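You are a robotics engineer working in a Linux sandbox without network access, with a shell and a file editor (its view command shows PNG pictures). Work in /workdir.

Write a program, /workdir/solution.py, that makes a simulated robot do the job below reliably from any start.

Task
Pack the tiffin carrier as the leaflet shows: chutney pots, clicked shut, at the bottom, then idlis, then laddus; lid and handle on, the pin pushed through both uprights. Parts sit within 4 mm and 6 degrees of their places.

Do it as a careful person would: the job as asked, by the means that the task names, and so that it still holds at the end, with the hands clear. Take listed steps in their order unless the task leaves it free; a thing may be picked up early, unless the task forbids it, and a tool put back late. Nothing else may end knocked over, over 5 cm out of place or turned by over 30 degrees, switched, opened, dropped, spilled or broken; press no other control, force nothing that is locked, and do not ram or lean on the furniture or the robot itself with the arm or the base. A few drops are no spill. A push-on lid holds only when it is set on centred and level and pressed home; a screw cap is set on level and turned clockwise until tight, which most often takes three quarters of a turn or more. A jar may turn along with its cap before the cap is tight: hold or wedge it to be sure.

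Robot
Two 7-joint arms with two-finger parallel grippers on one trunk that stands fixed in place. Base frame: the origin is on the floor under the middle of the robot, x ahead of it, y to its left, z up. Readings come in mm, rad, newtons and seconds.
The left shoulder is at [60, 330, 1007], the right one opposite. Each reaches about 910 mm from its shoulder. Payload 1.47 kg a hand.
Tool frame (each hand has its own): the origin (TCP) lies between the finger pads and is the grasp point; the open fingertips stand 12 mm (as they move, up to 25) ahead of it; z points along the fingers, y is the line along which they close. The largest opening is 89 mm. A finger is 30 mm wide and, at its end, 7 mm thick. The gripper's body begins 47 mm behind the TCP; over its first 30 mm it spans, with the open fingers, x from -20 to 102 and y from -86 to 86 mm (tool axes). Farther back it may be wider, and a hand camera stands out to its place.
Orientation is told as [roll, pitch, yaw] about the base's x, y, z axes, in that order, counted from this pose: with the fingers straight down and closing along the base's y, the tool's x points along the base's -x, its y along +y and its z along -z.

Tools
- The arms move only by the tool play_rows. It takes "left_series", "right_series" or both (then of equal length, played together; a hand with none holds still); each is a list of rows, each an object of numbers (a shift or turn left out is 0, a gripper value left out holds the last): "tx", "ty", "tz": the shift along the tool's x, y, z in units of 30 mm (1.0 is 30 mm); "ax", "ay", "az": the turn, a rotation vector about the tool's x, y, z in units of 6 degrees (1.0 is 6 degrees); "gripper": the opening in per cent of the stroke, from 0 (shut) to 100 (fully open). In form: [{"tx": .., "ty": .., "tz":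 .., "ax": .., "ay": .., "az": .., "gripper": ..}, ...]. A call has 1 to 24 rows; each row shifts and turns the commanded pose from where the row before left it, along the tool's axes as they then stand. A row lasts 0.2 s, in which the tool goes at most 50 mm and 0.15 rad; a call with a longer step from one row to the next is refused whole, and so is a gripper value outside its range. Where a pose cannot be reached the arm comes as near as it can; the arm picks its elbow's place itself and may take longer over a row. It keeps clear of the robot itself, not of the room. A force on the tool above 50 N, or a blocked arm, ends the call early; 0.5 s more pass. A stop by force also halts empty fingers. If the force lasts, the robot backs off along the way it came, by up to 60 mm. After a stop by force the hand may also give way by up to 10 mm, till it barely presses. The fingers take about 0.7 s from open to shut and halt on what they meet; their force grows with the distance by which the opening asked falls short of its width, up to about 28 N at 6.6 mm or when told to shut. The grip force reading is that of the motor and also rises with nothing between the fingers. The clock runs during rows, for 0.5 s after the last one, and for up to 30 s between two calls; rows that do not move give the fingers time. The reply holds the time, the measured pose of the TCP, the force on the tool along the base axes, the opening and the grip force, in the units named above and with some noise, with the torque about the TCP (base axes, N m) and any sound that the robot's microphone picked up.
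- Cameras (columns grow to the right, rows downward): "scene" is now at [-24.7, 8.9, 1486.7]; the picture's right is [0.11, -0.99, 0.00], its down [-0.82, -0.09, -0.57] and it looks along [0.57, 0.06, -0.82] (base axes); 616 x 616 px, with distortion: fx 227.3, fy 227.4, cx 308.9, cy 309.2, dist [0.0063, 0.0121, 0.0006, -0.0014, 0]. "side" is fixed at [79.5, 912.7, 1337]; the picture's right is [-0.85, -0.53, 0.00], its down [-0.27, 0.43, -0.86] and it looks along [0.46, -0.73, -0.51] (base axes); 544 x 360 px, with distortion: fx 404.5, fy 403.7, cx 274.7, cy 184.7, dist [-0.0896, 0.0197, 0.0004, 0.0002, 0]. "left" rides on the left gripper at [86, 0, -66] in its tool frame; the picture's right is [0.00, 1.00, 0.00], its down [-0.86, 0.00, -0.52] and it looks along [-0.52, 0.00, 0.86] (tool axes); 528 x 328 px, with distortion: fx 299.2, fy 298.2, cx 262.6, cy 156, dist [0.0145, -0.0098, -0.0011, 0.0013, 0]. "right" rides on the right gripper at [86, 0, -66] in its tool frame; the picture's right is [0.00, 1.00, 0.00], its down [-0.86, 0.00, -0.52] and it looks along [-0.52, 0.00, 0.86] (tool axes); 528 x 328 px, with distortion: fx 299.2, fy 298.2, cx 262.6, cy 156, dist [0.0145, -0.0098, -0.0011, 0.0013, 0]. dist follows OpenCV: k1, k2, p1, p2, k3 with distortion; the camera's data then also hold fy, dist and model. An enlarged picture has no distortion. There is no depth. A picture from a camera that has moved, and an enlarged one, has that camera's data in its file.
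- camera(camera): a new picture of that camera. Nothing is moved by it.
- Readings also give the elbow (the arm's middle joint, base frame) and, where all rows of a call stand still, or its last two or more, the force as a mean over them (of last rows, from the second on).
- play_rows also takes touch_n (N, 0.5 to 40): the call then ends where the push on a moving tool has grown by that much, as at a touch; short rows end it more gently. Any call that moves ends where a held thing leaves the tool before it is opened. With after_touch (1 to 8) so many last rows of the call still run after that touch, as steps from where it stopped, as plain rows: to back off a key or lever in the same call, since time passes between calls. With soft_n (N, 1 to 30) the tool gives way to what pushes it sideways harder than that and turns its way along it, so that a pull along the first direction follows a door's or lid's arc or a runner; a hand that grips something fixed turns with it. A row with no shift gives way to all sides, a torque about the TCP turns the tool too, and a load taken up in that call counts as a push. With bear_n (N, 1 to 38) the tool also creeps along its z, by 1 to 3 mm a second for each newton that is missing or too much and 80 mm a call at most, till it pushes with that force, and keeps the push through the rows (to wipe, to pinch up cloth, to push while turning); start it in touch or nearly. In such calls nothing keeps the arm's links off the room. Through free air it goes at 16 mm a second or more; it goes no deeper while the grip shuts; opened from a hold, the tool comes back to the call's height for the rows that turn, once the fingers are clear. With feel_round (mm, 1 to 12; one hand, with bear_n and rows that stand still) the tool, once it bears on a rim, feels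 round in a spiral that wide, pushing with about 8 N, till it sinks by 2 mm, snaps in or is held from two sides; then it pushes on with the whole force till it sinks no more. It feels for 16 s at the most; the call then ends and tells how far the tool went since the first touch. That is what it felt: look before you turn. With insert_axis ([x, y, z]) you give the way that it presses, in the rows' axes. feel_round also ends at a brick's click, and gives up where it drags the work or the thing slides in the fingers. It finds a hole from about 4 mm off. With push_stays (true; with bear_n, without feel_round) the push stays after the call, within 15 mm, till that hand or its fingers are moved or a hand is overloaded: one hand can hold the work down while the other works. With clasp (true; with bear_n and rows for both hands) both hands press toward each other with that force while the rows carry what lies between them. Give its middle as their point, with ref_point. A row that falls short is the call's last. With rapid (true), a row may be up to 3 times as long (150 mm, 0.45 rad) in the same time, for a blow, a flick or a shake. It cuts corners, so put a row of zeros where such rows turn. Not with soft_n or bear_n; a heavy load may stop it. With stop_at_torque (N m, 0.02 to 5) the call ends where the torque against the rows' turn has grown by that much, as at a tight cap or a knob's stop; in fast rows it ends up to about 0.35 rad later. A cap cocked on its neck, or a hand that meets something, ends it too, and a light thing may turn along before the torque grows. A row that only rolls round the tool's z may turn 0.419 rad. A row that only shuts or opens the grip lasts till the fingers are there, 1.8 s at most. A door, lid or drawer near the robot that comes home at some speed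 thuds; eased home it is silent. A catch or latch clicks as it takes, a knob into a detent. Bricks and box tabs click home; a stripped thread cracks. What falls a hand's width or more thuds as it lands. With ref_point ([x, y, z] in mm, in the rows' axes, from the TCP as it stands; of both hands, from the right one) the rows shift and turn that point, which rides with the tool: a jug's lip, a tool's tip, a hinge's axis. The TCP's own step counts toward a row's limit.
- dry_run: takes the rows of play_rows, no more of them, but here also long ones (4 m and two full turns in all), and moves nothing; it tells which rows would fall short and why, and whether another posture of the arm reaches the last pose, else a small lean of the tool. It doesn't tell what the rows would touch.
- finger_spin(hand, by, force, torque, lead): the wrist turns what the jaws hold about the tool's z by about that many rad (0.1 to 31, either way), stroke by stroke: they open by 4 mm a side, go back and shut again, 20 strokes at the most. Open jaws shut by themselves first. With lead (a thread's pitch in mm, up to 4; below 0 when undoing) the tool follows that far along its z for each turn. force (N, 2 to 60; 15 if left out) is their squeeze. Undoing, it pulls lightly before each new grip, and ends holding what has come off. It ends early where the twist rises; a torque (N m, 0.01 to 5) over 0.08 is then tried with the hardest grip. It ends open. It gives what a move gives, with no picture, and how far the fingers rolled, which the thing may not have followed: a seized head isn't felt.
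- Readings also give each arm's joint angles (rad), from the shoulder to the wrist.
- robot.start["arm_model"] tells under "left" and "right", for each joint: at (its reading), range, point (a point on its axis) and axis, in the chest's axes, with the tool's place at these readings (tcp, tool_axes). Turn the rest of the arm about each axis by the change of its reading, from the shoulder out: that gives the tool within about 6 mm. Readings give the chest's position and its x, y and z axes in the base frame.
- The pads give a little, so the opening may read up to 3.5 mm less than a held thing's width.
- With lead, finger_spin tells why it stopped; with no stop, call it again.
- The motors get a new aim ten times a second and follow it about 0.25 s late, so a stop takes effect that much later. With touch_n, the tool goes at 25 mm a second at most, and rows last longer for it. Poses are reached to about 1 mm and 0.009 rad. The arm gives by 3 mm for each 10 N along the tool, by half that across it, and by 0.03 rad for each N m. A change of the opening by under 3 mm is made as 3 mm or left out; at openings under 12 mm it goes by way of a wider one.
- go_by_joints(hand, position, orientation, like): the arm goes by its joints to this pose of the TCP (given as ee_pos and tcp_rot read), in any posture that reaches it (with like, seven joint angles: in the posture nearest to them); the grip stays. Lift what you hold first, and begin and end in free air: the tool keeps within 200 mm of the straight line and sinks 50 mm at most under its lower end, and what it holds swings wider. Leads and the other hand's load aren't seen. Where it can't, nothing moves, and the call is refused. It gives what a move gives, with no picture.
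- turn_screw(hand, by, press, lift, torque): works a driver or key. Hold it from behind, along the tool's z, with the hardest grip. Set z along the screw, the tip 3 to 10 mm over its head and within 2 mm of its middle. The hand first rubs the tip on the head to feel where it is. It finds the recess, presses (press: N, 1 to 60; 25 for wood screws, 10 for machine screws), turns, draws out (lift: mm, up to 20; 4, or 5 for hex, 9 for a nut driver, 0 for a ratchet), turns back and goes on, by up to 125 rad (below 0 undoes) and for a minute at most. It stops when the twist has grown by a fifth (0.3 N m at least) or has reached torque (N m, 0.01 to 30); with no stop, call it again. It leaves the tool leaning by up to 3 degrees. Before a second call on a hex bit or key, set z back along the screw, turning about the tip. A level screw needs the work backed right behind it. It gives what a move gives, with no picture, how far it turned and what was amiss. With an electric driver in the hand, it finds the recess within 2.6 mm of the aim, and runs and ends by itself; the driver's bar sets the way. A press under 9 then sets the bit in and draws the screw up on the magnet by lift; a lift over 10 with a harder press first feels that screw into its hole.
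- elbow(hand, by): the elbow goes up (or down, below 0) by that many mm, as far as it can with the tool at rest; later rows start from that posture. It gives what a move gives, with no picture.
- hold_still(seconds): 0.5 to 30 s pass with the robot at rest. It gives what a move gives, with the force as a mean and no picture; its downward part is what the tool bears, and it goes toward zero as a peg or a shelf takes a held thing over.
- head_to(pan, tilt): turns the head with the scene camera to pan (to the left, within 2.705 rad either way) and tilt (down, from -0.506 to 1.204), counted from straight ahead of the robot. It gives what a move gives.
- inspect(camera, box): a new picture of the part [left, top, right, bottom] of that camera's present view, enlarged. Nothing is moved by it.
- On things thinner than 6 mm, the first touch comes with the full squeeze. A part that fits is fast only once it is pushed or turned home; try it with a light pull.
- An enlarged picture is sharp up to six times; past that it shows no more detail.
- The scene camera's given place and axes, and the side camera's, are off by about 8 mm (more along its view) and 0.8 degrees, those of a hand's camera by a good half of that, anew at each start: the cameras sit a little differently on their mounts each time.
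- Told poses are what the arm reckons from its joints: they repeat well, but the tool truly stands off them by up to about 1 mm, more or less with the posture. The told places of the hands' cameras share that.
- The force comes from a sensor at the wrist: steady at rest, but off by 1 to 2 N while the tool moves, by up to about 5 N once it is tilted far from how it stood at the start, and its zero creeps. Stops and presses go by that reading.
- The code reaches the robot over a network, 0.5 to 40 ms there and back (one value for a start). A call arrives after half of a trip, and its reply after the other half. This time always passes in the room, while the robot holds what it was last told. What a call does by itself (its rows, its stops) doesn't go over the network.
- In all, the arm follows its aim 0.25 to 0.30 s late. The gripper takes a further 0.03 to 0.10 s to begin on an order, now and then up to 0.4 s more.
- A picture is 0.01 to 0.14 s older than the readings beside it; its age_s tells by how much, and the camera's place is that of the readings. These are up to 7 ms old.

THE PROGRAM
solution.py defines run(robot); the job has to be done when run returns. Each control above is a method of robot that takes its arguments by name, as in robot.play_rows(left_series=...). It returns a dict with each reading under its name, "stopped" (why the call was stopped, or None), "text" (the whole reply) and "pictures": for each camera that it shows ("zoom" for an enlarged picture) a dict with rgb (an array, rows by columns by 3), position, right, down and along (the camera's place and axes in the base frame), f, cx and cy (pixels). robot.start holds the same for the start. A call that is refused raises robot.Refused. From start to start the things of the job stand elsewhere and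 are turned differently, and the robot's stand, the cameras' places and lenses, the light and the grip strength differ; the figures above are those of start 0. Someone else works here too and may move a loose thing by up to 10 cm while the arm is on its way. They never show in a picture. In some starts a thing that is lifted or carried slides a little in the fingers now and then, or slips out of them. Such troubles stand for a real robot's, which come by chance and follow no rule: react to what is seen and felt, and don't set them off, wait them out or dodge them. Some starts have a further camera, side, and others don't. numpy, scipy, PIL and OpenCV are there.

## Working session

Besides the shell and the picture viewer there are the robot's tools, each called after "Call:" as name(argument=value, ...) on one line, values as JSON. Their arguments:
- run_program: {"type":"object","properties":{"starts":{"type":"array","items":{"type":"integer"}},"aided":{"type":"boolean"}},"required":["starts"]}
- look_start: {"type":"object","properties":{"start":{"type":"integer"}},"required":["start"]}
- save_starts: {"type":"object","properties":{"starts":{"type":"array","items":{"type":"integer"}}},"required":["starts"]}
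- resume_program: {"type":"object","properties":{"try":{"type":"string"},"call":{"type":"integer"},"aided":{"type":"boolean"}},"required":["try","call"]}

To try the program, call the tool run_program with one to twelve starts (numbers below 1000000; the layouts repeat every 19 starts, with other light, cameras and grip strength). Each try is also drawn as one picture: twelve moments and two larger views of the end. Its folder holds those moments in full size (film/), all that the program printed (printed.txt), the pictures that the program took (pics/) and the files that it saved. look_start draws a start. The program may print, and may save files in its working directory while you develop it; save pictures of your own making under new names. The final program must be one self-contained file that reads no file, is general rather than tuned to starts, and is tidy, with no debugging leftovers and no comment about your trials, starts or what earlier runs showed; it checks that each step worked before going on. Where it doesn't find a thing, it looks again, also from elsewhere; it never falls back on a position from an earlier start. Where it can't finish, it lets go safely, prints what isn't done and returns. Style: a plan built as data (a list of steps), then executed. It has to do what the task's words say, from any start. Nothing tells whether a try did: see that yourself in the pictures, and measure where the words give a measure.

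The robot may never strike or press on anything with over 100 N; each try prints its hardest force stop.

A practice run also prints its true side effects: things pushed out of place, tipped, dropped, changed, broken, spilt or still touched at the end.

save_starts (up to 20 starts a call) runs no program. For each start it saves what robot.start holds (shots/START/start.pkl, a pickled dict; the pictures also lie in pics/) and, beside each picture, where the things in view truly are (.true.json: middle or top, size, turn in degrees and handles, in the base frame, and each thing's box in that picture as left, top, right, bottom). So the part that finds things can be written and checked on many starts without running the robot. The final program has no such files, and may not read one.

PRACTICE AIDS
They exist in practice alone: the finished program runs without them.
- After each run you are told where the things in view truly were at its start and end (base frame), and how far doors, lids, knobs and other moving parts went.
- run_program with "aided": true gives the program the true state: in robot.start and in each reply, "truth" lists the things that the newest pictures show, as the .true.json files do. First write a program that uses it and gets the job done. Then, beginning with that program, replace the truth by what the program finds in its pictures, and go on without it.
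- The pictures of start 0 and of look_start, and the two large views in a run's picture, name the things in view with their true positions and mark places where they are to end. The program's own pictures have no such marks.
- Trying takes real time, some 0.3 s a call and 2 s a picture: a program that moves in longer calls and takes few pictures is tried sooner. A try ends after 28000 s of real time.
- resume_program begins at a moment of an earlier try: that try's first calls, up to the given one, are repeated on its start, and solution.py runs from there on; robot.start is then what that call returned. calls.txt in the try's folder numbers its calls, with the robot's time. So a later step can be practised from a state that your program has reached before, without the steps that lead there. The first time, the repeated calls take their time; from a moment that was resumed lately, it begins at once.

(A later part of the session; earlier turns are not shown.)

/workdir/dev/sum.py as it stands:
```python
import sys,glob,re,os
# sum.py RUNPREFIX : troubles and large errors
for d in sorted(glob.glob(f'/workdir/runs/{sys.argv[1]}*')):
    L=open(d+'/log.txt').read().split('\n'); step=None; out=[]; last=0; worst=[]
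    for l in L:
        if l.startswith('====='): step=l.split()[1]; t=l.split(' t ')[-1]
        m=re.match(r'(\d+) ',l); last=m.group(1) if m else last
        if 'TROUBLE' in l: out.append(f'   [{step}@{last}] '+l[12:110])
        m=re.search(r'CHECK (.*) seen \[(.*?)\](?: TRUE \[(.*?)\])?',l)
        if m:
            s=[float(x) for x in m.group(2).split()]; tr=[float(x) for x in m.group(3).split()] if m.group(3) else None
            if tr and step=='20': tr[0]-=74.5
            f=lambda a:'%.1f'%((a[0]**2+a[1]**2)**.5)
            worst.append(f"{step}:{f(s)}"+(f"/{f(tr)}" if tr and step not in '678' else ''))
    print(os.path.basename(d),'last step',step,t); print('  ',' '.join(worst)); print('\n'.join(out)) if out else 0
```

Call:
run_program(starts=[55,56,57,58,59,61,62,63,64,66,68,70], aided=true)

```text
start 55: the program ran to its end; ended at 1047 s after 656 calls; force stops 0; side effects: none; picture: runs/042_start55/film.png
truly, at the start (base frame, mm): tiffin carrier frame middle [584.0, 37.0, 830.0], turned -158.0 degrees; tiffin tin middle [621.0, 204.0, 764.0], turned -1.0 degrees; tiffin tin middle [682.0, 435.0, 764.0], turned -11.0 degrees; tiffin tin middle [396.0, 383.0, 764.0], turned -29.0 degrees; green chutney pot middle [424.0, 234.0, 755.0], turned -145.0 degrees; small idli middle [601.0, -129.0, 755.0], turned -66.0 degrees; boondi laddu middle [536.0, -162.0, 761.0], turned -66.0 degrees; green chutney pot middle [365.0, 121.0, 755.0], turned -75.0 degrees; small idli middle [632.0, -199.0, 755.0], turned -66.0 degrees; boondi laddu middle [565.0, -228.0, 761.0], turned -66.0 degrees; green chutney pot middle [380.0, 45.0, 755.0], turned -84.0 degrees; small idli middle [663.0, -270.0, 755.0], turned -66.0 degrees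; boondi laddu middle [594.0, -294.0, 761.0], turned -66.0 degrees; tiffin lid middle [362.0, -75.0, 749.0], turned -100.0 degrees; tiffin handle middle [282.0, -265.0, 769.0], turned 85.0 degrees; tiffin locking pin middle [420.0, -316.0, 756.0], turned 165.0 degrees
truly, at the end (base frame, mm): tiffin carrier frame middle [585.0, 37.0, 830.0], turned -90.0 degrees; tiffin tin middle [586.0, 36.0, 768.0], turned -90.0 degrees; tiffin tin middle [585.0, 38.0, 856.0], turned -89.0 degrees; tiffin tin middle [585.0, 37.0, 812.0], turned 90.0 degrees; green chutney pot middle [571.0, 10.0, 763.0], turned -68.0 degrees; small idli middle [615.0, 37.0, 803.0], turned -72.0 degrees; boondi laddu middle [609.0, 37.0, 854.0], turned -72.0 degrees; green chutney pot middle [572.0, 63.0, 763.0], turned -107.0 degrees; small idli middle [571.0, 63.0, 803.0], turned -168.0 degrees; boondi laddu middle [573.0, 58.0, 854.0], turned -132.0 degrees; green chutney pot middle [617.0, 37.0, 763.0], turned -174.0 degrees; small idli middle [571.0, 12.0, 803.0], turned -48.0 degrees; boondi laddu middle [573.0, 17.0, 854.0], turned -12.0 degrees; tiffin lid middle [584.0, 37.0, 884.0], turned 74.0 degrees; tiffin handle middle [585.0, 37.0, 923.0], turned -90.0 degrees; tiffin locking pin middle [584.0, 30.0, 901.0], turned 180.0 degrees
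put the lid on: the lid slipped from the fingers
put the lid on: the lid slipped from the fingers
The carrier is packed.

start 56: the program ran to its end; ended at 935 s after 601 calls; force stops 0; side effects: none; picture: runs/042_start56/film.png
truly, at the start (base frame, mm): tiffin carrier frame middle [518.0, 61.0, 830.0], turned -96.0 degrees; tiffin tin middle [571.0, 278.0, 764.0], turned -42.0 degrees; tiffin tin middle [594.0, 496.0, 764.0], turned -110.0 degrees; tiffin tin middle [373.0, 439.0, 764.0], turned 79.0 degrees; green chutney pot middle [427.0, 320.0, 755.0], turned -176.0 degrees; small idli middle [632.0, -108.0, 755.0], turned -113.0 degrees; boondi laddu middle [562.0, -85.0, 761.0], turned -113.0 degrees; green chutney pot middle [441.0, 204.0, 755.0], turned -95.0 degrees; small idli middle [602.0, -179.0, 755.0], turned -113.0 degrees; boondi laddu middle [535.0, -151.0, 761.0], turned -113.0 degrees; green chutney pot middle [402.0, 108.0, 755.0], turned -117.0 degrees; small idli middle [572.0, -250.0, 755.0], turned -113.0 degrees; boondi laddu middle [507.0, -218.0, 761.0], turned -113.0 degrees; tiffin lid middle [346.0, -31.0, 749.0], turned 91.0 degrees; tiffin handle middle [398.0, -286.0, 769.0], turned 82.0 degrees; tiffin locking pin middle [327.0, -232.0, 756.0], turned 177.0 degrees
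truly, at the end (base frame, mm): tiffin carrier frame middle [517.0, 62.0, 830.0], turned -94.0 degrees; tiffin tin middle [517.0, 60.0, 768.0], turned -94.0 degrees; tiffin tin middle [518.0, 61.0, 856.0], turned -94.0 degrees; tiffin tin middle [518.0, 62.0, 812.0], turned 86.0 degrees; green chutney pot middle [501.0, 35.0, 763.0], turned -120.0 degrees; small idli middle [547.0, 60.0, 803.0], turned 176.0 degrees; boondi laddu middle [542.0, 60.0, 854.0], turned 175.0 degrees; green chutney pot middle [506.0, 86.0, 763.0], turned -145.0 degrees; small idli middle [505.0, 88.0, 803.0], turned -173.0 degrees; boondi laddu middle [508.0, 83.0, 854.0], turned -158.0 degrees; green chutney pot middle [548.0, 59.0, 763.0], turned 47.0 degrees; small idli middle [501.0, 39.0, 803.0], turned -53.0 degrees; boondi laddu middle [504.0, 42.0, 854.0], turned -53.0 degrees; tiffin lid middle [517.0, 61.0, 884.0], turned 132.0 degrees; tiffin handle middle [518.0, 62.0, 923.0], turned -95.0 degrees; tiffin locking pin middle [516.0, 55.0, 901.0], turned 175.0 degrees
The carrier is packed.

start 57: the program ran to its end; ended at 392 s after 322 calls; force stops 0; side effects: none; picture: runs/042_start57/film.png
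truly, at the start (base frame, mm): tiffin carrier frame middle [632.0, 66.0, 830.0], turned -94.0 degrees; tiffin tin middle [727.0, 236.0, 764.0], turned -114.0 degrees; tiffin tin middle [700.0, 453.0, 764.0], turned -94.0 degrees; tiffin tin middle [532.0, 516.0, 764.0], turned 103.0 degrees; green chutney pot middle [510.0, 304.0, 755.0], turned 73.0 degrees; small idli middle [739.0, -88.0, 755.0], turned -74.0 degrees; boondi laddu middle [670.0, -113.0, 761.0], turned -74.0 degrees; green chutney pot middle [536.0, 184.0, 755.0], turned 71.0 degrees; small idli middle [760.0, -162.0, 755.0], turned -74.0 degrees; boondi laddu middle [690.0, -182.0, 761.0], turned -74.0 degrees; green chutney pot middle [498.0, 88.0, 755.0], turned -150.0 degrees; small idli middle [782.0, -236.0, 755.0], turned -74.0 degrees; boondi laddu middle [710.0, -251.0, 761.0], turned -74.0 degrees; tiffin lid middle [482.0, -44.0, 749.0], turned 0.0 degrees; tiffin handle middle [455.0, -383.0, 769.0], turned -8.0 degrees; tiffin locking pin middle [496.0, -232.0, 756.0], turned -169.0 degrees
truly, at the end (base frame, mm): tiffin carrier frame middle [632.0, 66.0, 830.0], turned -94.0 degrees; tiffin tin middle [727.0, 236.0, 764.0], turned -114.0 degrees; tiffin tin middle [700.0, 453.0, 764.0], turned -94.0 degrees; tiffin tin middle [532.0, 516.0, 764.0], turned 103.0 degrees; green chutney pot middle [510.0, 304.0, 755.0], turned 73.0 degrees; small idli middle [739.0, -88.0, 755.0], turned -74.0 degrees; boondi laddu middle [670.0, -113.0, 761.0], turned -74.0 degrees; green chutney pot middle [536.0, 184.0, 755.0], turned 71.0 degrees; small idli middle [760.0, -162.0, 755.0], turned -74.0 degrees; boondi laddu middle [690.0, -182.0, 761.0], turned -74.0 degrees; green chutney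 pot middle [498.0, 88.0, 755.0], turned -150.0 degrees; small idli middle [782.0, -236.0, 755.0], turned -74.0 degrees; boondi laddu middle [710.0, -251.0, 761.0], turned -74.0 degrees; tiffin lid middle [482.0, -44.0, 749.0], turned 0.0 degrees; tiffin handle middle [455.0, -383.0, 769.0], turned -8.0 degrees; tiffin locking pin middle [496.0, -232.0, 756.0], turned -169.0 degrees
look at the table: a hand camera does not show its fingers clearly
look at the table: a hand camera does not show its fingers clearly
look at the table: a hand camera does not show its fingers clearly
look at the table: a hand camera does not show its fingers clearly
look at the table: a hand camera does not show its fingers clearly
look at the table: a hand camera does not show its fingers clearly
look at the table: a hand camera does not show its fingers clearly
Not done: look at the table; stand the frame within reach; put tin 1 in the frame; pack pot 1; pack pot 2; pack pot 3; click on cap 1; click on cap 2; click on cap 3; stand the carrier within reach of the tray; put tin 2 in the frame; pack idli 1; pack idli 2; pack idli 3; put tin 3 in the frame; pack laddu 1; pack laddu 2; pack laddu 3; put the lid on; put the handle on; push the pin through; clear the hands

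start 58: the program ran to its end; ended at 1679 s after 1041 calls; force stops 0; side effects: none; picture: runs/042_start58/film.png
truly, at the start (base frame, mm): tiffin carrier frame middle [677.0, 117.0, 830.0], turned 176.0 degrees; tiffin tin middle [738.0, 301.0, 764.0], turned 12.0 degrees; tiffin tin middle [786.0, 507.0, 764.0], turned -108.0 degrees; tiffin tin middle [521.0, 490.0, 764.0], turned 101.0 degrees; green chutney pot middle [598.0, 315.0, 755.0], turned -78.0 degrees; small idli middle [771.0, -41.0, 755.0], turned -82.0 degrees; boondi laddu middle [699.0, -56.0, 761.0], turned -82.0 degrees; green chutney pot middle [614.0, 233.0, 755.0], turned -58.0 degrees; small idli middle [781.0, -118.0, 755.0], turned -82.0 degrees; boondi laddu middle [709.0, -128.0, 761.0], turned -82.0 degrees; green chutney pot middle [544.0, 116.0, 755.0], turned 3.0 degrees; small idli middle [792.0, -194.0, 755.0], turned -82.0 degrees; boondi laddu middle [719.0, -199.0, 761.0], turned -82.0 degrees; tiffin lid middle [505.0, 9.0, 749.0], turned -96.0 degrees; tiffin handle middle [568.0, -282.0, 769.0], turned 106.0 degrees; tiffin locking pin middle [469.0, -177.0, 756.0], turned 168.0 degrees
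truly, at the end (base frame, mm): tiffin carrier frame middle [475.0, 146.0, 830.0], turned 89.0 degrees; tiffin tin middle [476.0, 145.0, 768.0], turned 89.0 degrees; tiffin tin middle [476.0, 147.0, 856.0], turned -91.0 degrees; tiffin tin middle [475.0, 146.0, 812.0], turned 89.0 degrees; green chutney pot middle [461.0, 118.0, 763.0], turned -19.0 degrees; small idli middle [507.0, 146.0, 803.0], turned 2.0 degrees; boondi laddu middle [500.0, 145.0, 854.0], turned -109.0 degrees; green chutney pot middle [464.0, 169.0, 763.0], turned -105.0 degrees; small idli middle [462.0, 171.0, 803.0], turned 14.0 degrees; boondi laddu middle [465.0, 167.0, 854.0], turned 97.0 degrees; green chutney pot middle [506.0, 143.0, 763.0], turned 61.0 degrees; small idli middle [463.0, 120.0, 803.0], turned 62.0 degrees; boondi laddu middle [463.0, 126.0, 854.0], turned 95.0 degrees; tiffin lid middle [476.0, 147.0, 884.0], turned -99.0 degrees; tiffin handle middle [474.0, 147.0, 923.0], turned 89.0 degrees; tiffin locking pin middle [474.0, 139.0, 901.0], turned 179.0 degrees
click on cap 1: the cap slid in the fingers
click on cap 2: the cap is not seen to sit in its place
pack idli 1: the right hand was stopped on its way: stopped in row 5 (right hand): the arm was blocked (forearm on something outside); the commanded pose is now the measured one
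pack idli 1: the right hand was stopped on its way: stopped in row 6 (right hand): the arm was blocked (forearm on something outside); the commanded pose is now the measured one
pack idli 3: the idli is not seen to sit in its place
pack idli 3: no hand can bring the idli to its place
pack idli 3: the fingers met something on their way to the idli
put the handle on: the carrier is not where it was
put the handle on: the right hand was stopped on its way: stopped in row 6 (right hand): the held thing left the tool; the commanded pose is now the measured one
put the handle on: the carrier is not where it was
put the handle on: the carrier is not where it was
put the handle on: the handle does not go down into its place
The carrier is packed.

start 59: the program ran to its end; ended at 1038 s after 641 calls; force stops 0; side effects: none; picture: runs/042_start59/film.png
truly, at the start (base frame, mm): tiffin carrier frame middle [706.0, 132.0, 830.0], turned 157.0 degrees; tiffin tin middle [684.0, 308.0, 764.0], turned -78.0 degrees; tiffin tin middle [657.0, 523.0, 764.0], turned -130.0 degrees; tiffin tin middle [462.0, 560.0, 764.0], turned -30.0 degrees; green chutney pot middle [550.0, 340.0, 755.0], turned -113.0 degrees; small idli middle [714.0, -6.0, 755.0], turned -88.0 degrees; boondi laddu middle [641.0, -14.0, 761.0], turned -88.0 degrees; green chutney pot middle [502.0, 257.0, 755.0], turned -58.0 degrees; small idli middle [717.0, -83.0, 755.0], turned -88.0 degrees; boondi laddu middle [644.0, -86.0, 761.0], turned -88.0 degrees; green chutney pot middle [558.0, 183.0, 755.0], turned -8.0 degrees; small idli middle [720.0, -160.0, 755.0], turned -88.0 degrees; boondi laddu middle [647.0, -158.0, 761.0], turned -88.0 degrees; tiffin lid middle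 [498.0, 30.0, 749.0], turned -95.0 degrees; tiffin handle middle [651.0, -275.0, 769.0], turned -179.0 degrees; tiffin locking pin middle [504.0, -252.0, 756.0], turned 177.0 degrees
truly, at the end (base frame, mm): tiffin carrier frame middle [609.0, 103.0, 830.0], turned 89.0 degrees; tiffin tin middle [609.0, 103.0, 768.0], turned -91.0 degrees; tiffin tin middle [608.0, 103.0, 812.0], turned -90.0 degrees; tiffin tin middle [608.0, 103.0, 856.0], turned 88.0 degrees; green chutney pot middle [595.0, 78.0, 763.0], turned -53.0 degrees; small idli middle [639.0, 103.0, 803.0], turned 144.0 degrees; boondi laddu middle [633.0, 102.0, 854.0], turned -1.0 degrees; green chutney pot middle [595.0, 129.0, 763.0], turned -103.0 degrees; small idli middle [594.0, 129.0, 803.0], turned 48.0 degrees; boondi laddu middle [596.0, 123.0, 854.0], turned 27.0 degrees; green chutney pot middle [640.0, 102.0, 763.0], turned 53.0 degrees; small idli middle [594.0, 78.0, 803.0], turned 96.0 degrees; boondi laddu middle [596.0, 83.0, 854.0], turned -156.0 degrees; tiffin lid middle [608.0, 103.0, 884.0], turned 100.0 degrees; tiffin handle middle [609.0, 103.0, 923.0], turned 89.0 degrees; tiffin locking pin middle [608.0, 96.0, 901.0], turned 179.0 degrees
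The carrier is packed.

start 61: the program ran to its end; ended at 987 s after 638 calls; force stops 0; side effects: none; picture: runs/042_start61/film.png
truly, at the start (base frame, mm): tiffin carrier frame middle [704.0, 22.0, 830.0], turned 153.0 degrees; tiffin tin middle [731.0, 223.0, 764.0], turned 93.0 degrees; tiffin tin middle [729.0, 453.0, 764.0], turned 3.0 degrees; tiffin tin middle [541.0, 356.0, 764.0], turned -155.0 degrees; green chutney pot middle [619.0, 231.0, 755.0], turned -86.0 degrees; small idli middle [718.0, -120.0, 755.0], turned -91.0 degrees; boondi laddu middle [645.0, -123.0, 761.0], turned -91.0 degrees; green chutney pot middle [572.0, 135.0, 755.0], turned -83.0 degrees; small idli middle [716.0, -197.0, 755.0], turned -91.0 degrees; boondi laddu middle [643.0, -195.0, 761.0], turned -91.0 degrees; green chutney pot middle [576.0, 48.0, 755.0], turned -84.0 degrees; small idli middle [715.0, -274.0, 755.0], turned -91.0 degrees; boondi laddu middle [642.0, -267.0, 761.0], turned -91.0 degrees; tiffin lid middle [473.0, -81.0, 749.0], turned -37.0 degrees; tiffin handle middle [640.0, -422.0, 769.0], turned 42.0 degrees; tiffin locking pin middle [495.0, -282.0, 756.0], turned -167.0 degrees
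truly, at the end (base frame, mm): tiffin carrier frame middle [563.0, 43.0, 830.0], turned 88.0 degrees; tiffin tin middle [563.0, 43.0, 768.0], turned 87.0 degrees; tiffin tin middle [563.0, 42.0, 856.0], turned -93.0 degrees; tiffin tin middle [564.0, 42.0, 812.0], turned 88.0 degrees; green chutney pot middle [548.0, 18.0, 763.0], turned 2.0 degrees; small idli middle [593.0, 41.0, 803.0], turned -146.0 degrees; boondi laddu middle [587.0, 42.0, 854.0], turned -111.0 degrees; green chutney pot middle [551.0, 69.0, 763.0], turned -55.0 degrees; small idli middle [549.0, 68.0, 803.0], turned 46.0 degrees; boondi laddu middle [551.0, 62.0, 855.0], turned -99.0 degrees; green chutney pot middle [593.0, 41.0, 763.0], turned -58.0 degrees; small idli middle [549.0, 18.0, 803.0], turned -158.0 degrees; boondi laddu middle [550.0, 22.0, 854.0], turned -50.0 degrees; tiffin lid middle [562.0, 43.0, 884.0], turned 140.0 degrees; tiffin handle middle [563.0, 43.0, 923.0], turned 88.0 degrees; tiffin locking pin middle [563.0, 34.0, 901.0], turned 178.0 degrees
pack laddu 2: the laddu slipped from the fingers
The carrier is packed.

start 62: the program ran to its end; ended at 992 s after 621 calls; force stops 0; side effects: none; picture: runs/042_start62/film.png
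truly, at the start (base frame, mm): tiffin carrier frame middle [625.0, 24.0, 830.0], turned -72.0 degrees; tiffin tin middle [587.0, 258.0, 764.0], turned -83.0 degrees; tiffin tin middle [604.0, 440.0, 764.0], turned -54.0 degrees; tiffin tin middle [420.0, 398.0, 764.0], turned -107.0 degrees; green chutney pot middle [478.0, 219.0, 755.0], turned -83.0 degrees; small idli middle [626.0, -140.0, 755.0], turned -72.0 degrees; boondi laddu middle [558.0, -167.0, 761.0], turned -72.0 degrees; green chutney pot middle [498.0, 117.0, 755.0], turned -34.0 degrees; small idli middle [650.0, -213.0, 755.0], turned -72.0 degrees; boondi laddu middle [581.0, -236.0, 761.0], turned -72.0 degrees; green chutney pot middle [444.0, 41.0, 755.0], turned -101.0 degrees; small idli middle [674.0, -286.0, 755.0], turned -72.0 degrees; boondi laddu middle [604.0, -304.0, 761.0], turned -72.0 degrees; tiffin lid middle [417.0, -88.0, 749.0], turned -11.0 degrees; tiffin handle middle [442.0, -288.0, 769.0], turned -99.0 degrees; tiffin locking pin middle [372.0, -271.0, 756.0], turned -179.0 degrees
truly, at the end (base frame, mm): tiffin carrier frame middle [586.0, 5.0, 830.0], turned -92.0 degrees; tiffin tin middle [586.0, 4.0, 768.0], turned 89.0 degrees; tiffin tin middle [586.0, 5.0, 856.0], turned 88.0 degrees; tiffin tin middle [587.0, 4.0, 812.0], turned 89.0 degrees; green chutney pot middle [572.0, -21.0, 763.0], turned -9.0 degrees; small idli middle [617.0, 3.0, 803.0], turned -73.0 degrees; boondi laddu middle [610.0, 5.0, 854.0], turned -73.0 degrees; green chutney pot middle [572.0, 30.0, 763.0], turned -96.0 degrees; small idli middle [573.0, 30.0, 803.0], turned -170.0 degrees; boondi laddu middle [575.0, 27.0, 854.0], turned -134.0 degrees; green chutney pot middle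 [616.0, 4.0, 763.0], turned 33.0 degrees; small idli middle [572.0, -20.0, 803.0], turned 95.0 degrees; boondi laddu middle [574.0, -15.0, 854.0], turned -13.0 degrees; tiffin lid middle [587.0, 5.0, 884.0], turned 167.0 degrees; tiffin handle middle [586.0, 6.0, 923.0], turned 88.0 degrees; tiffin locking pin middle [586.0, -1.0, 901.0], turned 178.0 degrees
pack pot 1: the pot slipped from the fingers
The carrier is packed.

start 63: the program ran to its end; ended at 1090 s after 714 calls; force stops 0; side effects: none; picture: runs/042_start63/film.png
truly, at the start (base frame, mm): tiffin carrier frame middle [562.0, 43.0, 830.0], turned 87.0 degrees; tiffin tin middle [580.0, 225.0, 764.0], turned -26.0 degrees; tiffin tin middle [645.0, 413.0, 764.0], turned -57.0 degrees; tiffin tin middle [440.0, 415.0, 764.0], turned 103.0 degrees; green chutney pot middle [458.0, 102.0, 755.0], turned -1.0 degrees; small idli middle [577.0, -94.0, 755.0], turned -93.0 degrees; boondi laddu middle [504.0, -95.0, 761.0], turned -93.0 degrees; green chutney pot middle [363.0, 143.0, 755.0], turned -2.0 degrees; small idli middle [573.0, -170.0, 755.0], turned -93.0 degrees; boondi laddu middle [500.0, -167.0, 761.0], turned -93.0 degrees; green chutney pot middle [459.0, 38.0, 755.0], turned -84.0 degrees; small idli middle [569.0, -247.0, 755.0], turned -93.0 degrees; boondi laddu middle [496.0, -239.0, 761.0], turned -93.0 degrees; tiffin lid middle [368.0, -86.0, 749.0], turned 87.0 degrees; tiffin handle middle [693.0, -311.0, 769.0], turned -90.0 degrees; tiffin locking pin middle [375.0, -281.0, 756.0], turned -160.0 degrees
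truly, at the end (base frame, mm): tiffin carrier frame middle [562.0, 43.0, 830.0], turned 88.0 degrees; tiffin tin middle [562.0, 43.0, 768.0], turned -92.0 degrees; tiffin tin middle [562.0, 43.0, 812.0], turned 87.0 degrees; tiffin tin middle [563.0, 44.0, 856.0], turned -92.0 degrees; green chutney pot middle [547.0, 70.0, 763.0], turned -20.0 degrees; small idli middle [591.0, 42.0, 803.0], turned -147.0 degrees; boondi laddu middle [587.0, 42.0, 854.0], turned -111.0 degrees; green chutney pot middle [546.0, 18.0, 763.0], turned 85.0 degrees; small idli middle [548.0, 69.0, 803.0], turned -170.0 degrees; boondi laddu middle [551.0, 65.0, 854.0], turned -155.0 degrees; green chutney pot middle [592.0, 41.0, 763.0], turned -127.0 degrees; small idli middle [546.0, 18.0, 803.0], turned -51.0 degrees; boondi laddu middle [550.0, 23.0, 854.0], turned -51.0 degrees; tiffin lid middle [494.0, -9.0, 795.0], turned -38.0 degrees; tiffin handle middle [693.0, -311.0, 769.0], turned -90.0 degrees; tiffin locking pin middle [375.0, -281.0, 756.0], turned -160.0 degrees
click on cap 1: the right hand was stopped on its way: stopped in row 6 (right hand): the held thing left the tool; the commanded pose is now the measured one
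put the lid on: the left hand was stopped on its way: stopped in row 18 (left hand): the held thing left the tool; the commanded pose is now the measured one
put the lid on: no lid was found
put the lid on: no lid was found
put the lid on: no lid was found
put the lid on: no lid was found
put the lid on: no lid was found
put the lid on: no lid was found
Not done: put the lid on; put the handle on; push the pin through; clear the hands

start 64: the program ran to its end; ended at 953 s after 612 calls; force stops 0; side effects: none; picture: runs/042_start64/film.png
truly, at the start (base frame, mm): tiffin carrier frame middle [619.0, 103.0, 830.0], turned 140.0 degrees; tiffin tin middle [581.0, 295.0, 764.0], turned 133.0 degrees; tiffin tin middle [635.0, 500.0, 764.0], turned -60.0 degrees; tiffin tin middle [358.0, 444.0, 764.0], turned 83.0 degrees; green chutney pot middle [413.0, 298.0, 755.0], turned -133.0 degrees; small idli middle [619.0, -73.0, 755.0], turned -87.0 degrees; boondi laddu middle [546.0, -81.0, 761.0], turned -87.0 degrees; green chutney pot middle [396.0, 224.0, 755.0], turned -81.0 degrees; small idli middle [622.0, -149.0, 755.0], turned -87.0 degrees; boondi laddu middle [550.0, -153.0, 761.0], turned -87.0 degrees; green chutney pot middle [470.0, 142.0, 755.0], turned 0.0 degrees; small idli middle [626.0, -226.0, 755.0], turned -87.0 degrees; boondi laddu middle [553.0, -225.0, 761.0], turned -87.0 degrees; tiffin lid middle [395.0, -34.0, 749.0], turned -155.0 degrees; tiffin handle middle [426.0, -238.0, 769.0], turned 64.0 degrees; tiffin locking pin middle [333.0, -223.0, 756.0], turned -179.0 degrees
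truly, at the end (base frame, mm): tiffin carrier frame middle [545.0, 58.0, 830.0], turned 92.0 degrees; tiffin tin middle [545.0, 57.0, 768.0], turned 93.0 degrees; tiffin tin middle [545.0, 57.0, 856.0], turned -87.0 degrees; tiffin tin middle [546.0, 57.0, 812.0], turned 93.0 degrees; green chutney pot middle [532.0, 32.0, 763.0], turned -71.0 degrees; small idli middle [576.0, 58.0, 803.0], turned -106.0 degrees; boondi laddu middle [570.0, 59.0, 854.0], turned 146.0 degrees; green chutney pot middle [529.0, 82.0, 763.0], turned -92.0 degrees; small idli middle [530.0, 82.0, 803.0], turned -166.0 degrees; boondi laddu middle [533.0, 78.0, 854.0], turned -151.0 degrees; green chutney pot middle [575.0, 58.0, 763.0], turned 48.0 degrees; small idli middle [532.0, 32.0, 803.0], turned -46.0 degrees; boondi laddu middle [533.0, 37.0, 854.0], turned -46.0 degrees; tiffin lid middle [546.0, 58.0, 884.0], turned -123.0 degrees; tiffin handle middle [545.0, 59.0, 923.0], turned -89.0 degrees; tiffin locking pin middle [545.0, 51.0, 901.0], turned -179.0 degrees
pack pot 2: the pot slid in the fingers
The carrier is packed.

start 66: the program ran to its end; ended at 974 s after 627 calls; force stops 0; side effects: none; picture: runs/042_start66/film.png
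truly, at the start (base frame, mm): tiffin carrier frame middle [702.0, 71.0, 830.0], turned 145.0 degrees; tiffin tin middle [776.0, 262.0, 764.0], turned 26.0 degrees; tiffin tin middle [677.0, 455.0, 764.0], turned -18.0 degrees; tiffin tin middle [490.0, 483.0, 764.0], turned -35.0 degrees; green chutney pot middle [628.0, 235.0, 755.0], turned -39.0 degrees; small idli middle [750.0, -91.0, 755.0], turned -99.0 degrees; boondi laddu middle [677.0, -85.0, 761.0], turned -99.0 degrees; green chutney pot middle [555.0, 158.0, 755.0], turned -94.0 degrees; small idli middle [738.0, -167.0, 755.0], turned -99.0 degrees; boondi laddu middle [666.0, -156.0, 761.0], turned -99.0 degrees; green chutney pot middle [525.0, 54.0, 755.0], turned -114.0 degrees; small idli middle [726.0, -243.0, 755.0], turned -99.0 degrees; boondi laddu middle [655.0, -227.0, 761.0], turned -99.0 degrees; tiffin lid middle [521.0, -53.0, 749.0], turned -87.0 degrees; tiffin handle middle [555.0, -278.0, 769.0], turned 103.0 degrees; tiffin locking pin middle [474.0, -225.0, 756.0], turned 177.0 degrees
truly, at the end (base frame, mm): tiffin carrier frame middle [513.0, 129.0, 830.0], turned 90.0 degrees; tiffin tin middle [514.0, 130.0, 768.0], turned 90.0 degrees; tiffin tin middle [513.0, 129.0, 856.0], turned -91.0 degrees; tiffin tin middle [514.0, 129.0, 812.0], turned -90.0 degrees; green chutney pot middle [500.0, 104.0, 763.0], turned 35.0 degrees; small idli middle [544.0, 129.0, 803.0], turned -108.0 degrees; boondi laddu middle [537.0, 130.0, 854.0], turned 180.0 degrees; green chutney pot middle [498.0, 156.0, 763.0], turned 144.0 degrees; small idli middle [499.0, 155.0, 803.0], turned 49.0 degrees; boondi laddu middle [501.0, 150.0, 854.0], turned 84.0 degrees; green chutney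 pot middle [543.0, 130.0, 763.0], turned -114.0 degrees; small idli middle [500.0, 104.0, 803.0], turned 168.0 degrees; boondi laddu middle [501.0, 109.0, 854.0], turned -12.0 degrees; tiffin lid middle [513.0, 130.0, 884.0], turned 107.0 degrees; tiffin handle middle [513.0, 130.0, 923.0], turned -90.0 degrees; tiffin locking pin middle [513.0, 123.0, 901.0], turned -179.0 degrees
put tin 3 in the frame: the fingers met something on their way to the tin
The carrier is packed.

start 68: the program ran to its end; ended at 979 s after 614 calls; force stops 0; side effects: none; picture: runs/042_start68/film.png
truly, at the start (base frame, mm): tiffin carrier frame middle [739.0, 13.0, 830.0], turned 96.0 degrees; tiffin tin middle [698.0, 204.0, 764.0], turned -87.0 degrees; tiffin tin middle [716.0, 405.0, 764.0], turned -168.0 degrees; tiffin tin middle [524.0, 457.0, 764.0], turned -148.0 degrees; green chutney pot middle [569.0, 96.0, 755.0], turned 11.0 degrees; small idli middle [743.0, -164.0, 755.0], turned -105.0 degrees; boondi laddu middle [671.0, -150.0, 761.0], turned -105.0 degrees; green chutney pot middle [528.0, 169.0, 755.0], turned -105.0 degrees; small idli middle [724.0, -238.0, 755.0], turned -105.0 degrees; boondi laddu middle [653.0, -219.0, 761.0], turned -105.0 degrees; green chutney pot middle [500.0, 32.0, 755.0], turned -178.0 degrees; small idli middle [704.0, -313.0, 755.0], turned -105.0 degrees; boondi laddu middle [635.0, -289.0, 761.0], turned -105.0 degrees; tiffin lid middle [465.0, -98.0, 749.0], turned -14.0 degrees; tiffin handle middle [521.0, -308.0, 769.0], turned -56.0 degrees; tiffin locking pin middle [402.0, -286.0, 756.0], turned 179.0 degrees
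truly, at the end (base frame, mm): tiffin carrier frame middle [601.0, -6.0, 830.0], turned 90.0 degrees; tiffin tin middle [600.0, -6.0, 768.0], turned -90.0 degrees; tiffin tin middle [601.0, -5.0, 812.0], turned 91.0 degrees; tiffin tin middle [601.0, -7.0, 856.0], turned 90.0 degrees; green chutney pot middle [629.0, -7.0, 763.0], turned 99.0 degrees; small idli middle [631.0, -6.0, 803.0], turned -109.0 degrees; boondi laddu middle [625.0, -7.0, 854.0], turned -73.0 degrees; green chutney pot middle [584.0, -32.0, 763.0], turned -30.0 degrees; small idli middle [586.0, 21.0, 803.0], turned 47.0 degrees; boondi laddu middle [588.0, 15.0, 854.0], turned -133.0 degrees; green chutney pot middle [585.0, 20.0, 763.0], turned 151.0 degrees; small idli middle [587.0, -32.0, 803.0], turned -155.0 degrees; boondi laddu middle [589.0, -28.0, 854.0], turned -12.0 degrees; tiffin lid middle [601.0, -6.0, 884.0], turned 166.0 degrees; tiffin handle middle [601.0, -6.0, 923.0], turned 89.0 degrees; tiffin locking pin middle [601.0, -14.0, 901.0], turned 179.0 degrees
The carrier is packed.

start 70: the program ran to its end; ended at 1016 s after 638 calls; force stops 0; side effects: none; picture: runs/042_start70/film.png
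truly, at the start (base frame, mm): tiffin carrier frame middle [707.0, 139.0, 830.0], turned -126.0 degrees; tiffin tin middle [706.0, 323.0, 764.0], turned 85.0 degrees; tiffin tin middle [781.0, 550.0, 764.0], turned 24.0 degrees; tiffin tin middle [560.0, 529.0, 764.0], turned 9.0 degrees; green chutney pot middle [568.0, 280.0, 755.0], turned -150.0 degrees; small idli middle [725.0, -12.0, 755.0], turned -86.0 degrees; boondi laddu middle [653.0, -22.0, 761.0], turned -86.0 degrees; green chutney pot middle [559.0, 198.0, 755.0], turned 10.0 degrees; small idli middle [731.0, -89.0, 755.0], turned -86.0 degrees; boondi laddu middle [658.0, -94.0, 761.0], turned -86.0 degrees; green chutney pot middle [566.0, 127.0, 755.0], turned 162.0 degrees; small idli middle [737.0, -165.0, 755.0], turned -86.0 degrees; boondi laddu middle [664.0, -166.0, 761.0], turned -86.0 degrees; tiffin lid middle [504.0, 11.0, 749.0], turned -80.0 degrees; tiffin handle middle [642.0, -297.0, 769.0], turned 167.0 degrees; tiffin locking pin middle [489.0, -159.0, 756.0], turned 155.0 degrees
truly, at the end (base frame, mm): tiffin carrier frame middle [483.0, 149.0, 830.0], turned -90.0 degrees; tiffin tin middle [483.0, 150.0, 768.0], turned 89.0 degrees; tiffin tin middle [484.0, 149.0, 856.0], turned -90.0 degrees; tiffin tin middle [484.0, 148.0, 812.0], turned -91.0 degrees; green chutney pot middle [468.0, 124.0, 763.0], turned -91.0 degrees; small idli middle [469.0, 175.0, 803.0], turned 12.0 degrees; boondi laddu middle [508.0, 149.0, 854.0], turned -73.0 degrees; green chutney pot middle [468.0, 176.0, 763.0], turned -49.0 degrees; small idli middle [514.0, 149.0, 803.0], turned -108.0 degrees; boondi laddu middle [472.0, 172.0, 854.0], turned 84.0 degrees; green chutney pot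 middle [512.0, 150.0, 763.0], turned -152.0 degrees; small idli middle [469.0, 124.0, 803.0], turned 97.0 degrees; boondi laddu middle [472.0, 128.0, 854.0], turned -120.0 degrees; tiffin lid middle [484.0, 149.0, 884.0], turned 145.0 degrees; tiffin handle middle [484.0, 150.0, 923.0], turned -90.0 degrees; tiffin locking pin middle [484.0, 140.0, 901.0], turned 179.0 degrees
pack pot 3: the fingers did not close on the pot
pack pot 3: the carrier is not where it was
The carrier is packed.
```

```bash
cd /workdir; grep -c leant runs/042*/log.txt | grep -v ":0"; python3 dev/sum.py 042 | cut -c1-300
```

```text
runs/042_start58/log.txt:2
042_start55 last step 21 1046.8 cpu 88
   2:1.4/1.0 3:1.1/2.4 4:1.4/0.9 5:1.2/2.5 6:1.2 7:1.2 8:0.4 10:0.9/0.0 11:0.5/0.7 12:0.6/0.9 13:0.3/0.7 14:0.5/1.0 15:0.3/0.0 16:1.0/0.2 17:1.1/0.8 18:0.4/1.0 19:0.3/0.0 20:1.3/1.2
   [18@554] the lid slipped from the fingers
   [18@571] the lid slipped from the fingers
042_start56 last step 21 935.2 cpu 76
   2:1.5/2.0 3:0.6/1.5 4:1.1/1.9 5:0.8/1.7 6:0.9 7:2.6 8:0.9 10:0.9/0.0 11:0.7/0.5 12:0.4/0.7 13:0.9/1.3 14:0.9/1.4 15:0.4/1.1 16:0.4/1.6 17:0.4/0.4 18:0.9/1.0 19:0.3/1.0 20:0.6/0.8
042_start57 last step 0 335.6 cpu 18
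   
   [0@51] a hand camera does not show its fingers clearly
   [0@96] a hand camera does not show its fingers clearly
   [0@141] a hand camera does not show its fingers clearly
   [0@186] a hand camera does not show its fingers clearly
   [0@231] a hand camera does not show its fingers clearly
   [0@276] a hand camera does not show its fingers clearly
   [0@321] a hand camera does not show its fingers clearly
042_start58 last step 21 1678.7 cpu 212
   2:0.5/1.4 3:1.9/1.5 4:1.4/0.4 5:2.2/1.1 6:1.0 7:3.2 7:3.0 8:2.1 10:1.2/0.0 11:1.1/2.9 12:0.6/0.7 13:4.0/3.1 13:4.2/3.1 13:4.2/4.5 13:2.5/4.5 14:1.0/2.2 15:1.3/0.6 16:0.9/0.5 17:0.1/1.2 18:1.4/1.4 19:2.8/1.4 20:1.3/1.1
   [6@209] the cap slid in the fingers
   [7@302] the cap is not seen to sit in its place
   [11@402] the right hand was stopped on its way: stopped in row 5 (right hand): the arm was blocked (forearm
   [11@437] the right hand was stopped on its way: stopped in row 6 (right hand): the arm was blocked (forearm
   [13@599] the idli is not seen to sit in its place
   [13@620] no hand can bring the idli to its place
   [13@632] the fingers met something on their way to the idli
   [19@822] the carrier is not where it was
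   [19@839] the right hand was stopped on its way: stopped in row 6 (right hand): the held thing left the tool
   [19@848] the carrier is not where it was
   [19@856] the carrier is not where it was
   [19@912] the handle does not go down into its place
042_start59 last step 21 1038.2 cpu 98
   2:0.3/0.0 3:1.2/0.6 4:0.2/0.6 5:0.4/1.6 6:1.2 7:0.9 8:1.7 10:0.8/0.0 11:0.7/0.9 12:0.4/0.9 13:0.6/0.1 14:0.3/1.0 15:1.0/0.6 16:0.9/1.4 17:0.8/0.8 18:0.1/0.0 19:0.7/0.0 20:2.2/7.7
042_start61 last step 21 987.1 cpu 86
   2:0.9/1.4 3:1.5/0.4 4:1.7/0.4 5:1.2/1.4 6:0.6 7:2.0 8:0.4 10:1.3/1.4 11:0.1/1.5 12:0.3/0.6 13:1.0/1.4 14:0.5/1.0 15:0.1/0.2 16:2.2/2.3 17:0.3/0.7 18:0.8/1.0 19:0.3/0.0 20:0.7/1.3
   [16@503] the laddu slipped from the fingers
042_start62 last step 21 992.2 cpu 86
   2:1.2/1.4 3:0.9/1.5 4:0.7/0.9 5:0.6/1.4 6:0.2 7:1.2 8:1.4 10:1.1/1.4 11:1.0/1.8 12:0.7/1.4 13:0.8/1.1 14:0.4/0.0 15:0.7/0.8 16:0.8/0.8 17:0.1/0.8 18:0.4/1.0 19:0.6/1.0 20:2.1/8.7
   [3@104] the pot slipped from the fingers
042_start63 last step 18 1043.7 cpu 118
   2:0.3/0.0 3:0.9/0.7 4:0.7/0.8 5:1.1/1.5 6:1.2 7:0.2 8:1.6 10:1.9/1.0 11:0.4/0.6 12:0.1/0.7 13:0.1/0.4 14:0.6/1.0 15:0.1/0.3 16:0.9/1.3 17:0.8/0.9
   [6@164] the right hand was stopped on its way: stopped in row 6 (right hand): the held thing left the tool
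   [18@522] the left hand was stopped on its way: stopped in row 18 (left hand): the held thing left the tool;
   [18@553] no lid was found
   [18@584] no lid was found
   [18@617] no lid was found
   [18@650] no lid was found
   [18@682] no lid was found
   [18@713] no lid was found
042_start64 last step 21 953.1 cpu 84
   2:2.2/1.4 3:1.2/2.1 4:0.5/1.3 5:0.7/2.1 6:0.6 7:0.7 8:1.1 10:1.4/1.0 11:0.5/1.7 12:0.6/1.1 13:0.3/0.4 14:1.7/1.0 15:0.3/1.0 16:0.7/1.5 17:0.8/1.1 18:0.9/1.0 19:0.4/1.0 20:1.1/0.7
   [4@129] the pot slid in the fingers
042_start66 last step 21 973.7 cpu 83
   2:0.6/0.0 3:1.3/0.4 4:1.0/0.4 5:1.1/0.4 6:0.5 7:0.5 8:1.6 10:0.6/1.0 11:0.7/0.7 12:0.9/0.9 13:1.4/0.7 14:0.0/0.0 15:0.3/1.0 16:0.5/0.2 17:0.6/0.8 18:0.5/1.0 19:0.2/1.0 20:1.4/1.7
   [14@419] the fingers met something on their way to the tin
042_start68 last step 21 979.2 cpu 74
   2:0.6/1.0 3:2.1/2.0 4:1.8/1.8 5:1.8/2.6 6:1.5 7:1.0 8:0.5 10:0.9/1.0 11:0.5/0.7 12:1.8/1.7 13:0.7/0.9 14:0.6/1.0 15:0.8/1.0 16:1.8/1.1 17:0.2/1.3 18:0.4/0.0 19:0.0/0.0 20:2.3/0.3
042_start70 last step 21 1016.4 cpu 95
   2:0.9/1.0 3:0.1/0.4 4:2.3/1.4 5:1.7/2.3 6:0.4 7:1.2 8:0.1 10:1.3/1.4 11:0.8/1.7 12:1.2/0.7 13:1.3/0.7 14:0.8/1.0 15:0.5/1.0 16:1.4/2.4 17:0.5/1.0 18:0.8/1.0 19:0.6/1.4 20:1.4/1.6
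   [5@148] the fingers did not close on the pot
   [5@170] the carrier is not where it was
```

```bash
cd /workdir; ls; ls runs | tail -20; wc -l src/*; cat dev/build.sh; cat dev/lg.sh; cat dev/vw.py
```

```text
dev
pics
runs
shots
solution.py
src
start0
040_start50
040_start51
041_start41
041_start46
041_start48
041_start52
041_start53
041_start54
042_start55
042_start56
042_start57
042_start58
042_start59
042_start61
042_start62
042_start63
042_start64
042_start66
042_start68
042_start70
   391 src/a_base.py
   269 src/b_shapes.py
   338 src/c_sight.py
   161 src/d_scan.py
   253 src/e_world.py
   199 src/f_plan.py
   607 src/g_job.py
  2218 total
#!/bin/bash
# build.sh [clean | STOP [RESUME]]
cd /workdir
python3 - "$@" <<'P'
import sys,glob
s='\n'.join(open(f).read().rstrip('\n')+'\n\n' for f in sorted(glob.glob('src/*.py'))).rstrip('\n')+'\n'
a=sys.argv[1:]
if a[:1]!=['clean']:
    s+=open('dev/harness.py').read()+f"STOP={a[0] if a else 0}; RESUME={(a[1] if len(a)>1 else None)!r}\n"
compile(s,'s','exec'); open('solution.py','w').write(s); print(s.count('\n'),'lines')
P
#!/bin/bash
# lg.sh RUN_START fromstep [maxlines]
awk -v s="$2" '/^=====/{on=($2==s)} on' /workdir/runs/$1/log.txt | sed -e 's/  */ /g; s/\[ /[/g; s/ \]/]/g; s/'"'touch_n': "'/T/; s/ tilt 0\.0//; s/ tilt 0$//; s/ share/ sh/' | grep -v ' PIC ' | cut -c1-${4:-170} | head -${3:-60}
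exec(open('/workdir/dev/off.py').read())
# vw.py cols scale run:n run:n ...   (n with trailing r = raw)
ims=[]; run=None
for a in sys.argv[3:]:
    if ':' in a: run,a=a.split(':')
    raw=a.endswith('r'); f=f'/workdir/runs/{run}/v/{int(a.rstrip("r")):03d}.pkl'; v=load(f); d=pickle.load(open(f,'rb'))
    g=min(2.5,200/np.percentile(v.rgb,97)); k=float(sys.argv[2])
    im=draw(v,[] if raw else [P[::2] for P in d['fits'].values()],k,g)
    if not raw:
        m=cv2.resize(v.clear,im.shape[1::-1],interpolation=0); im[cv2.morphologyEx(m,cv2.MORPH_GRADIENT,np.ones((2,2)))>0]=(255,0,255)
    ims.append(label(im,run[-2:]+':'+a))
sheet(ims,int(sys.argv[1])); print(ims[0].shape)
```

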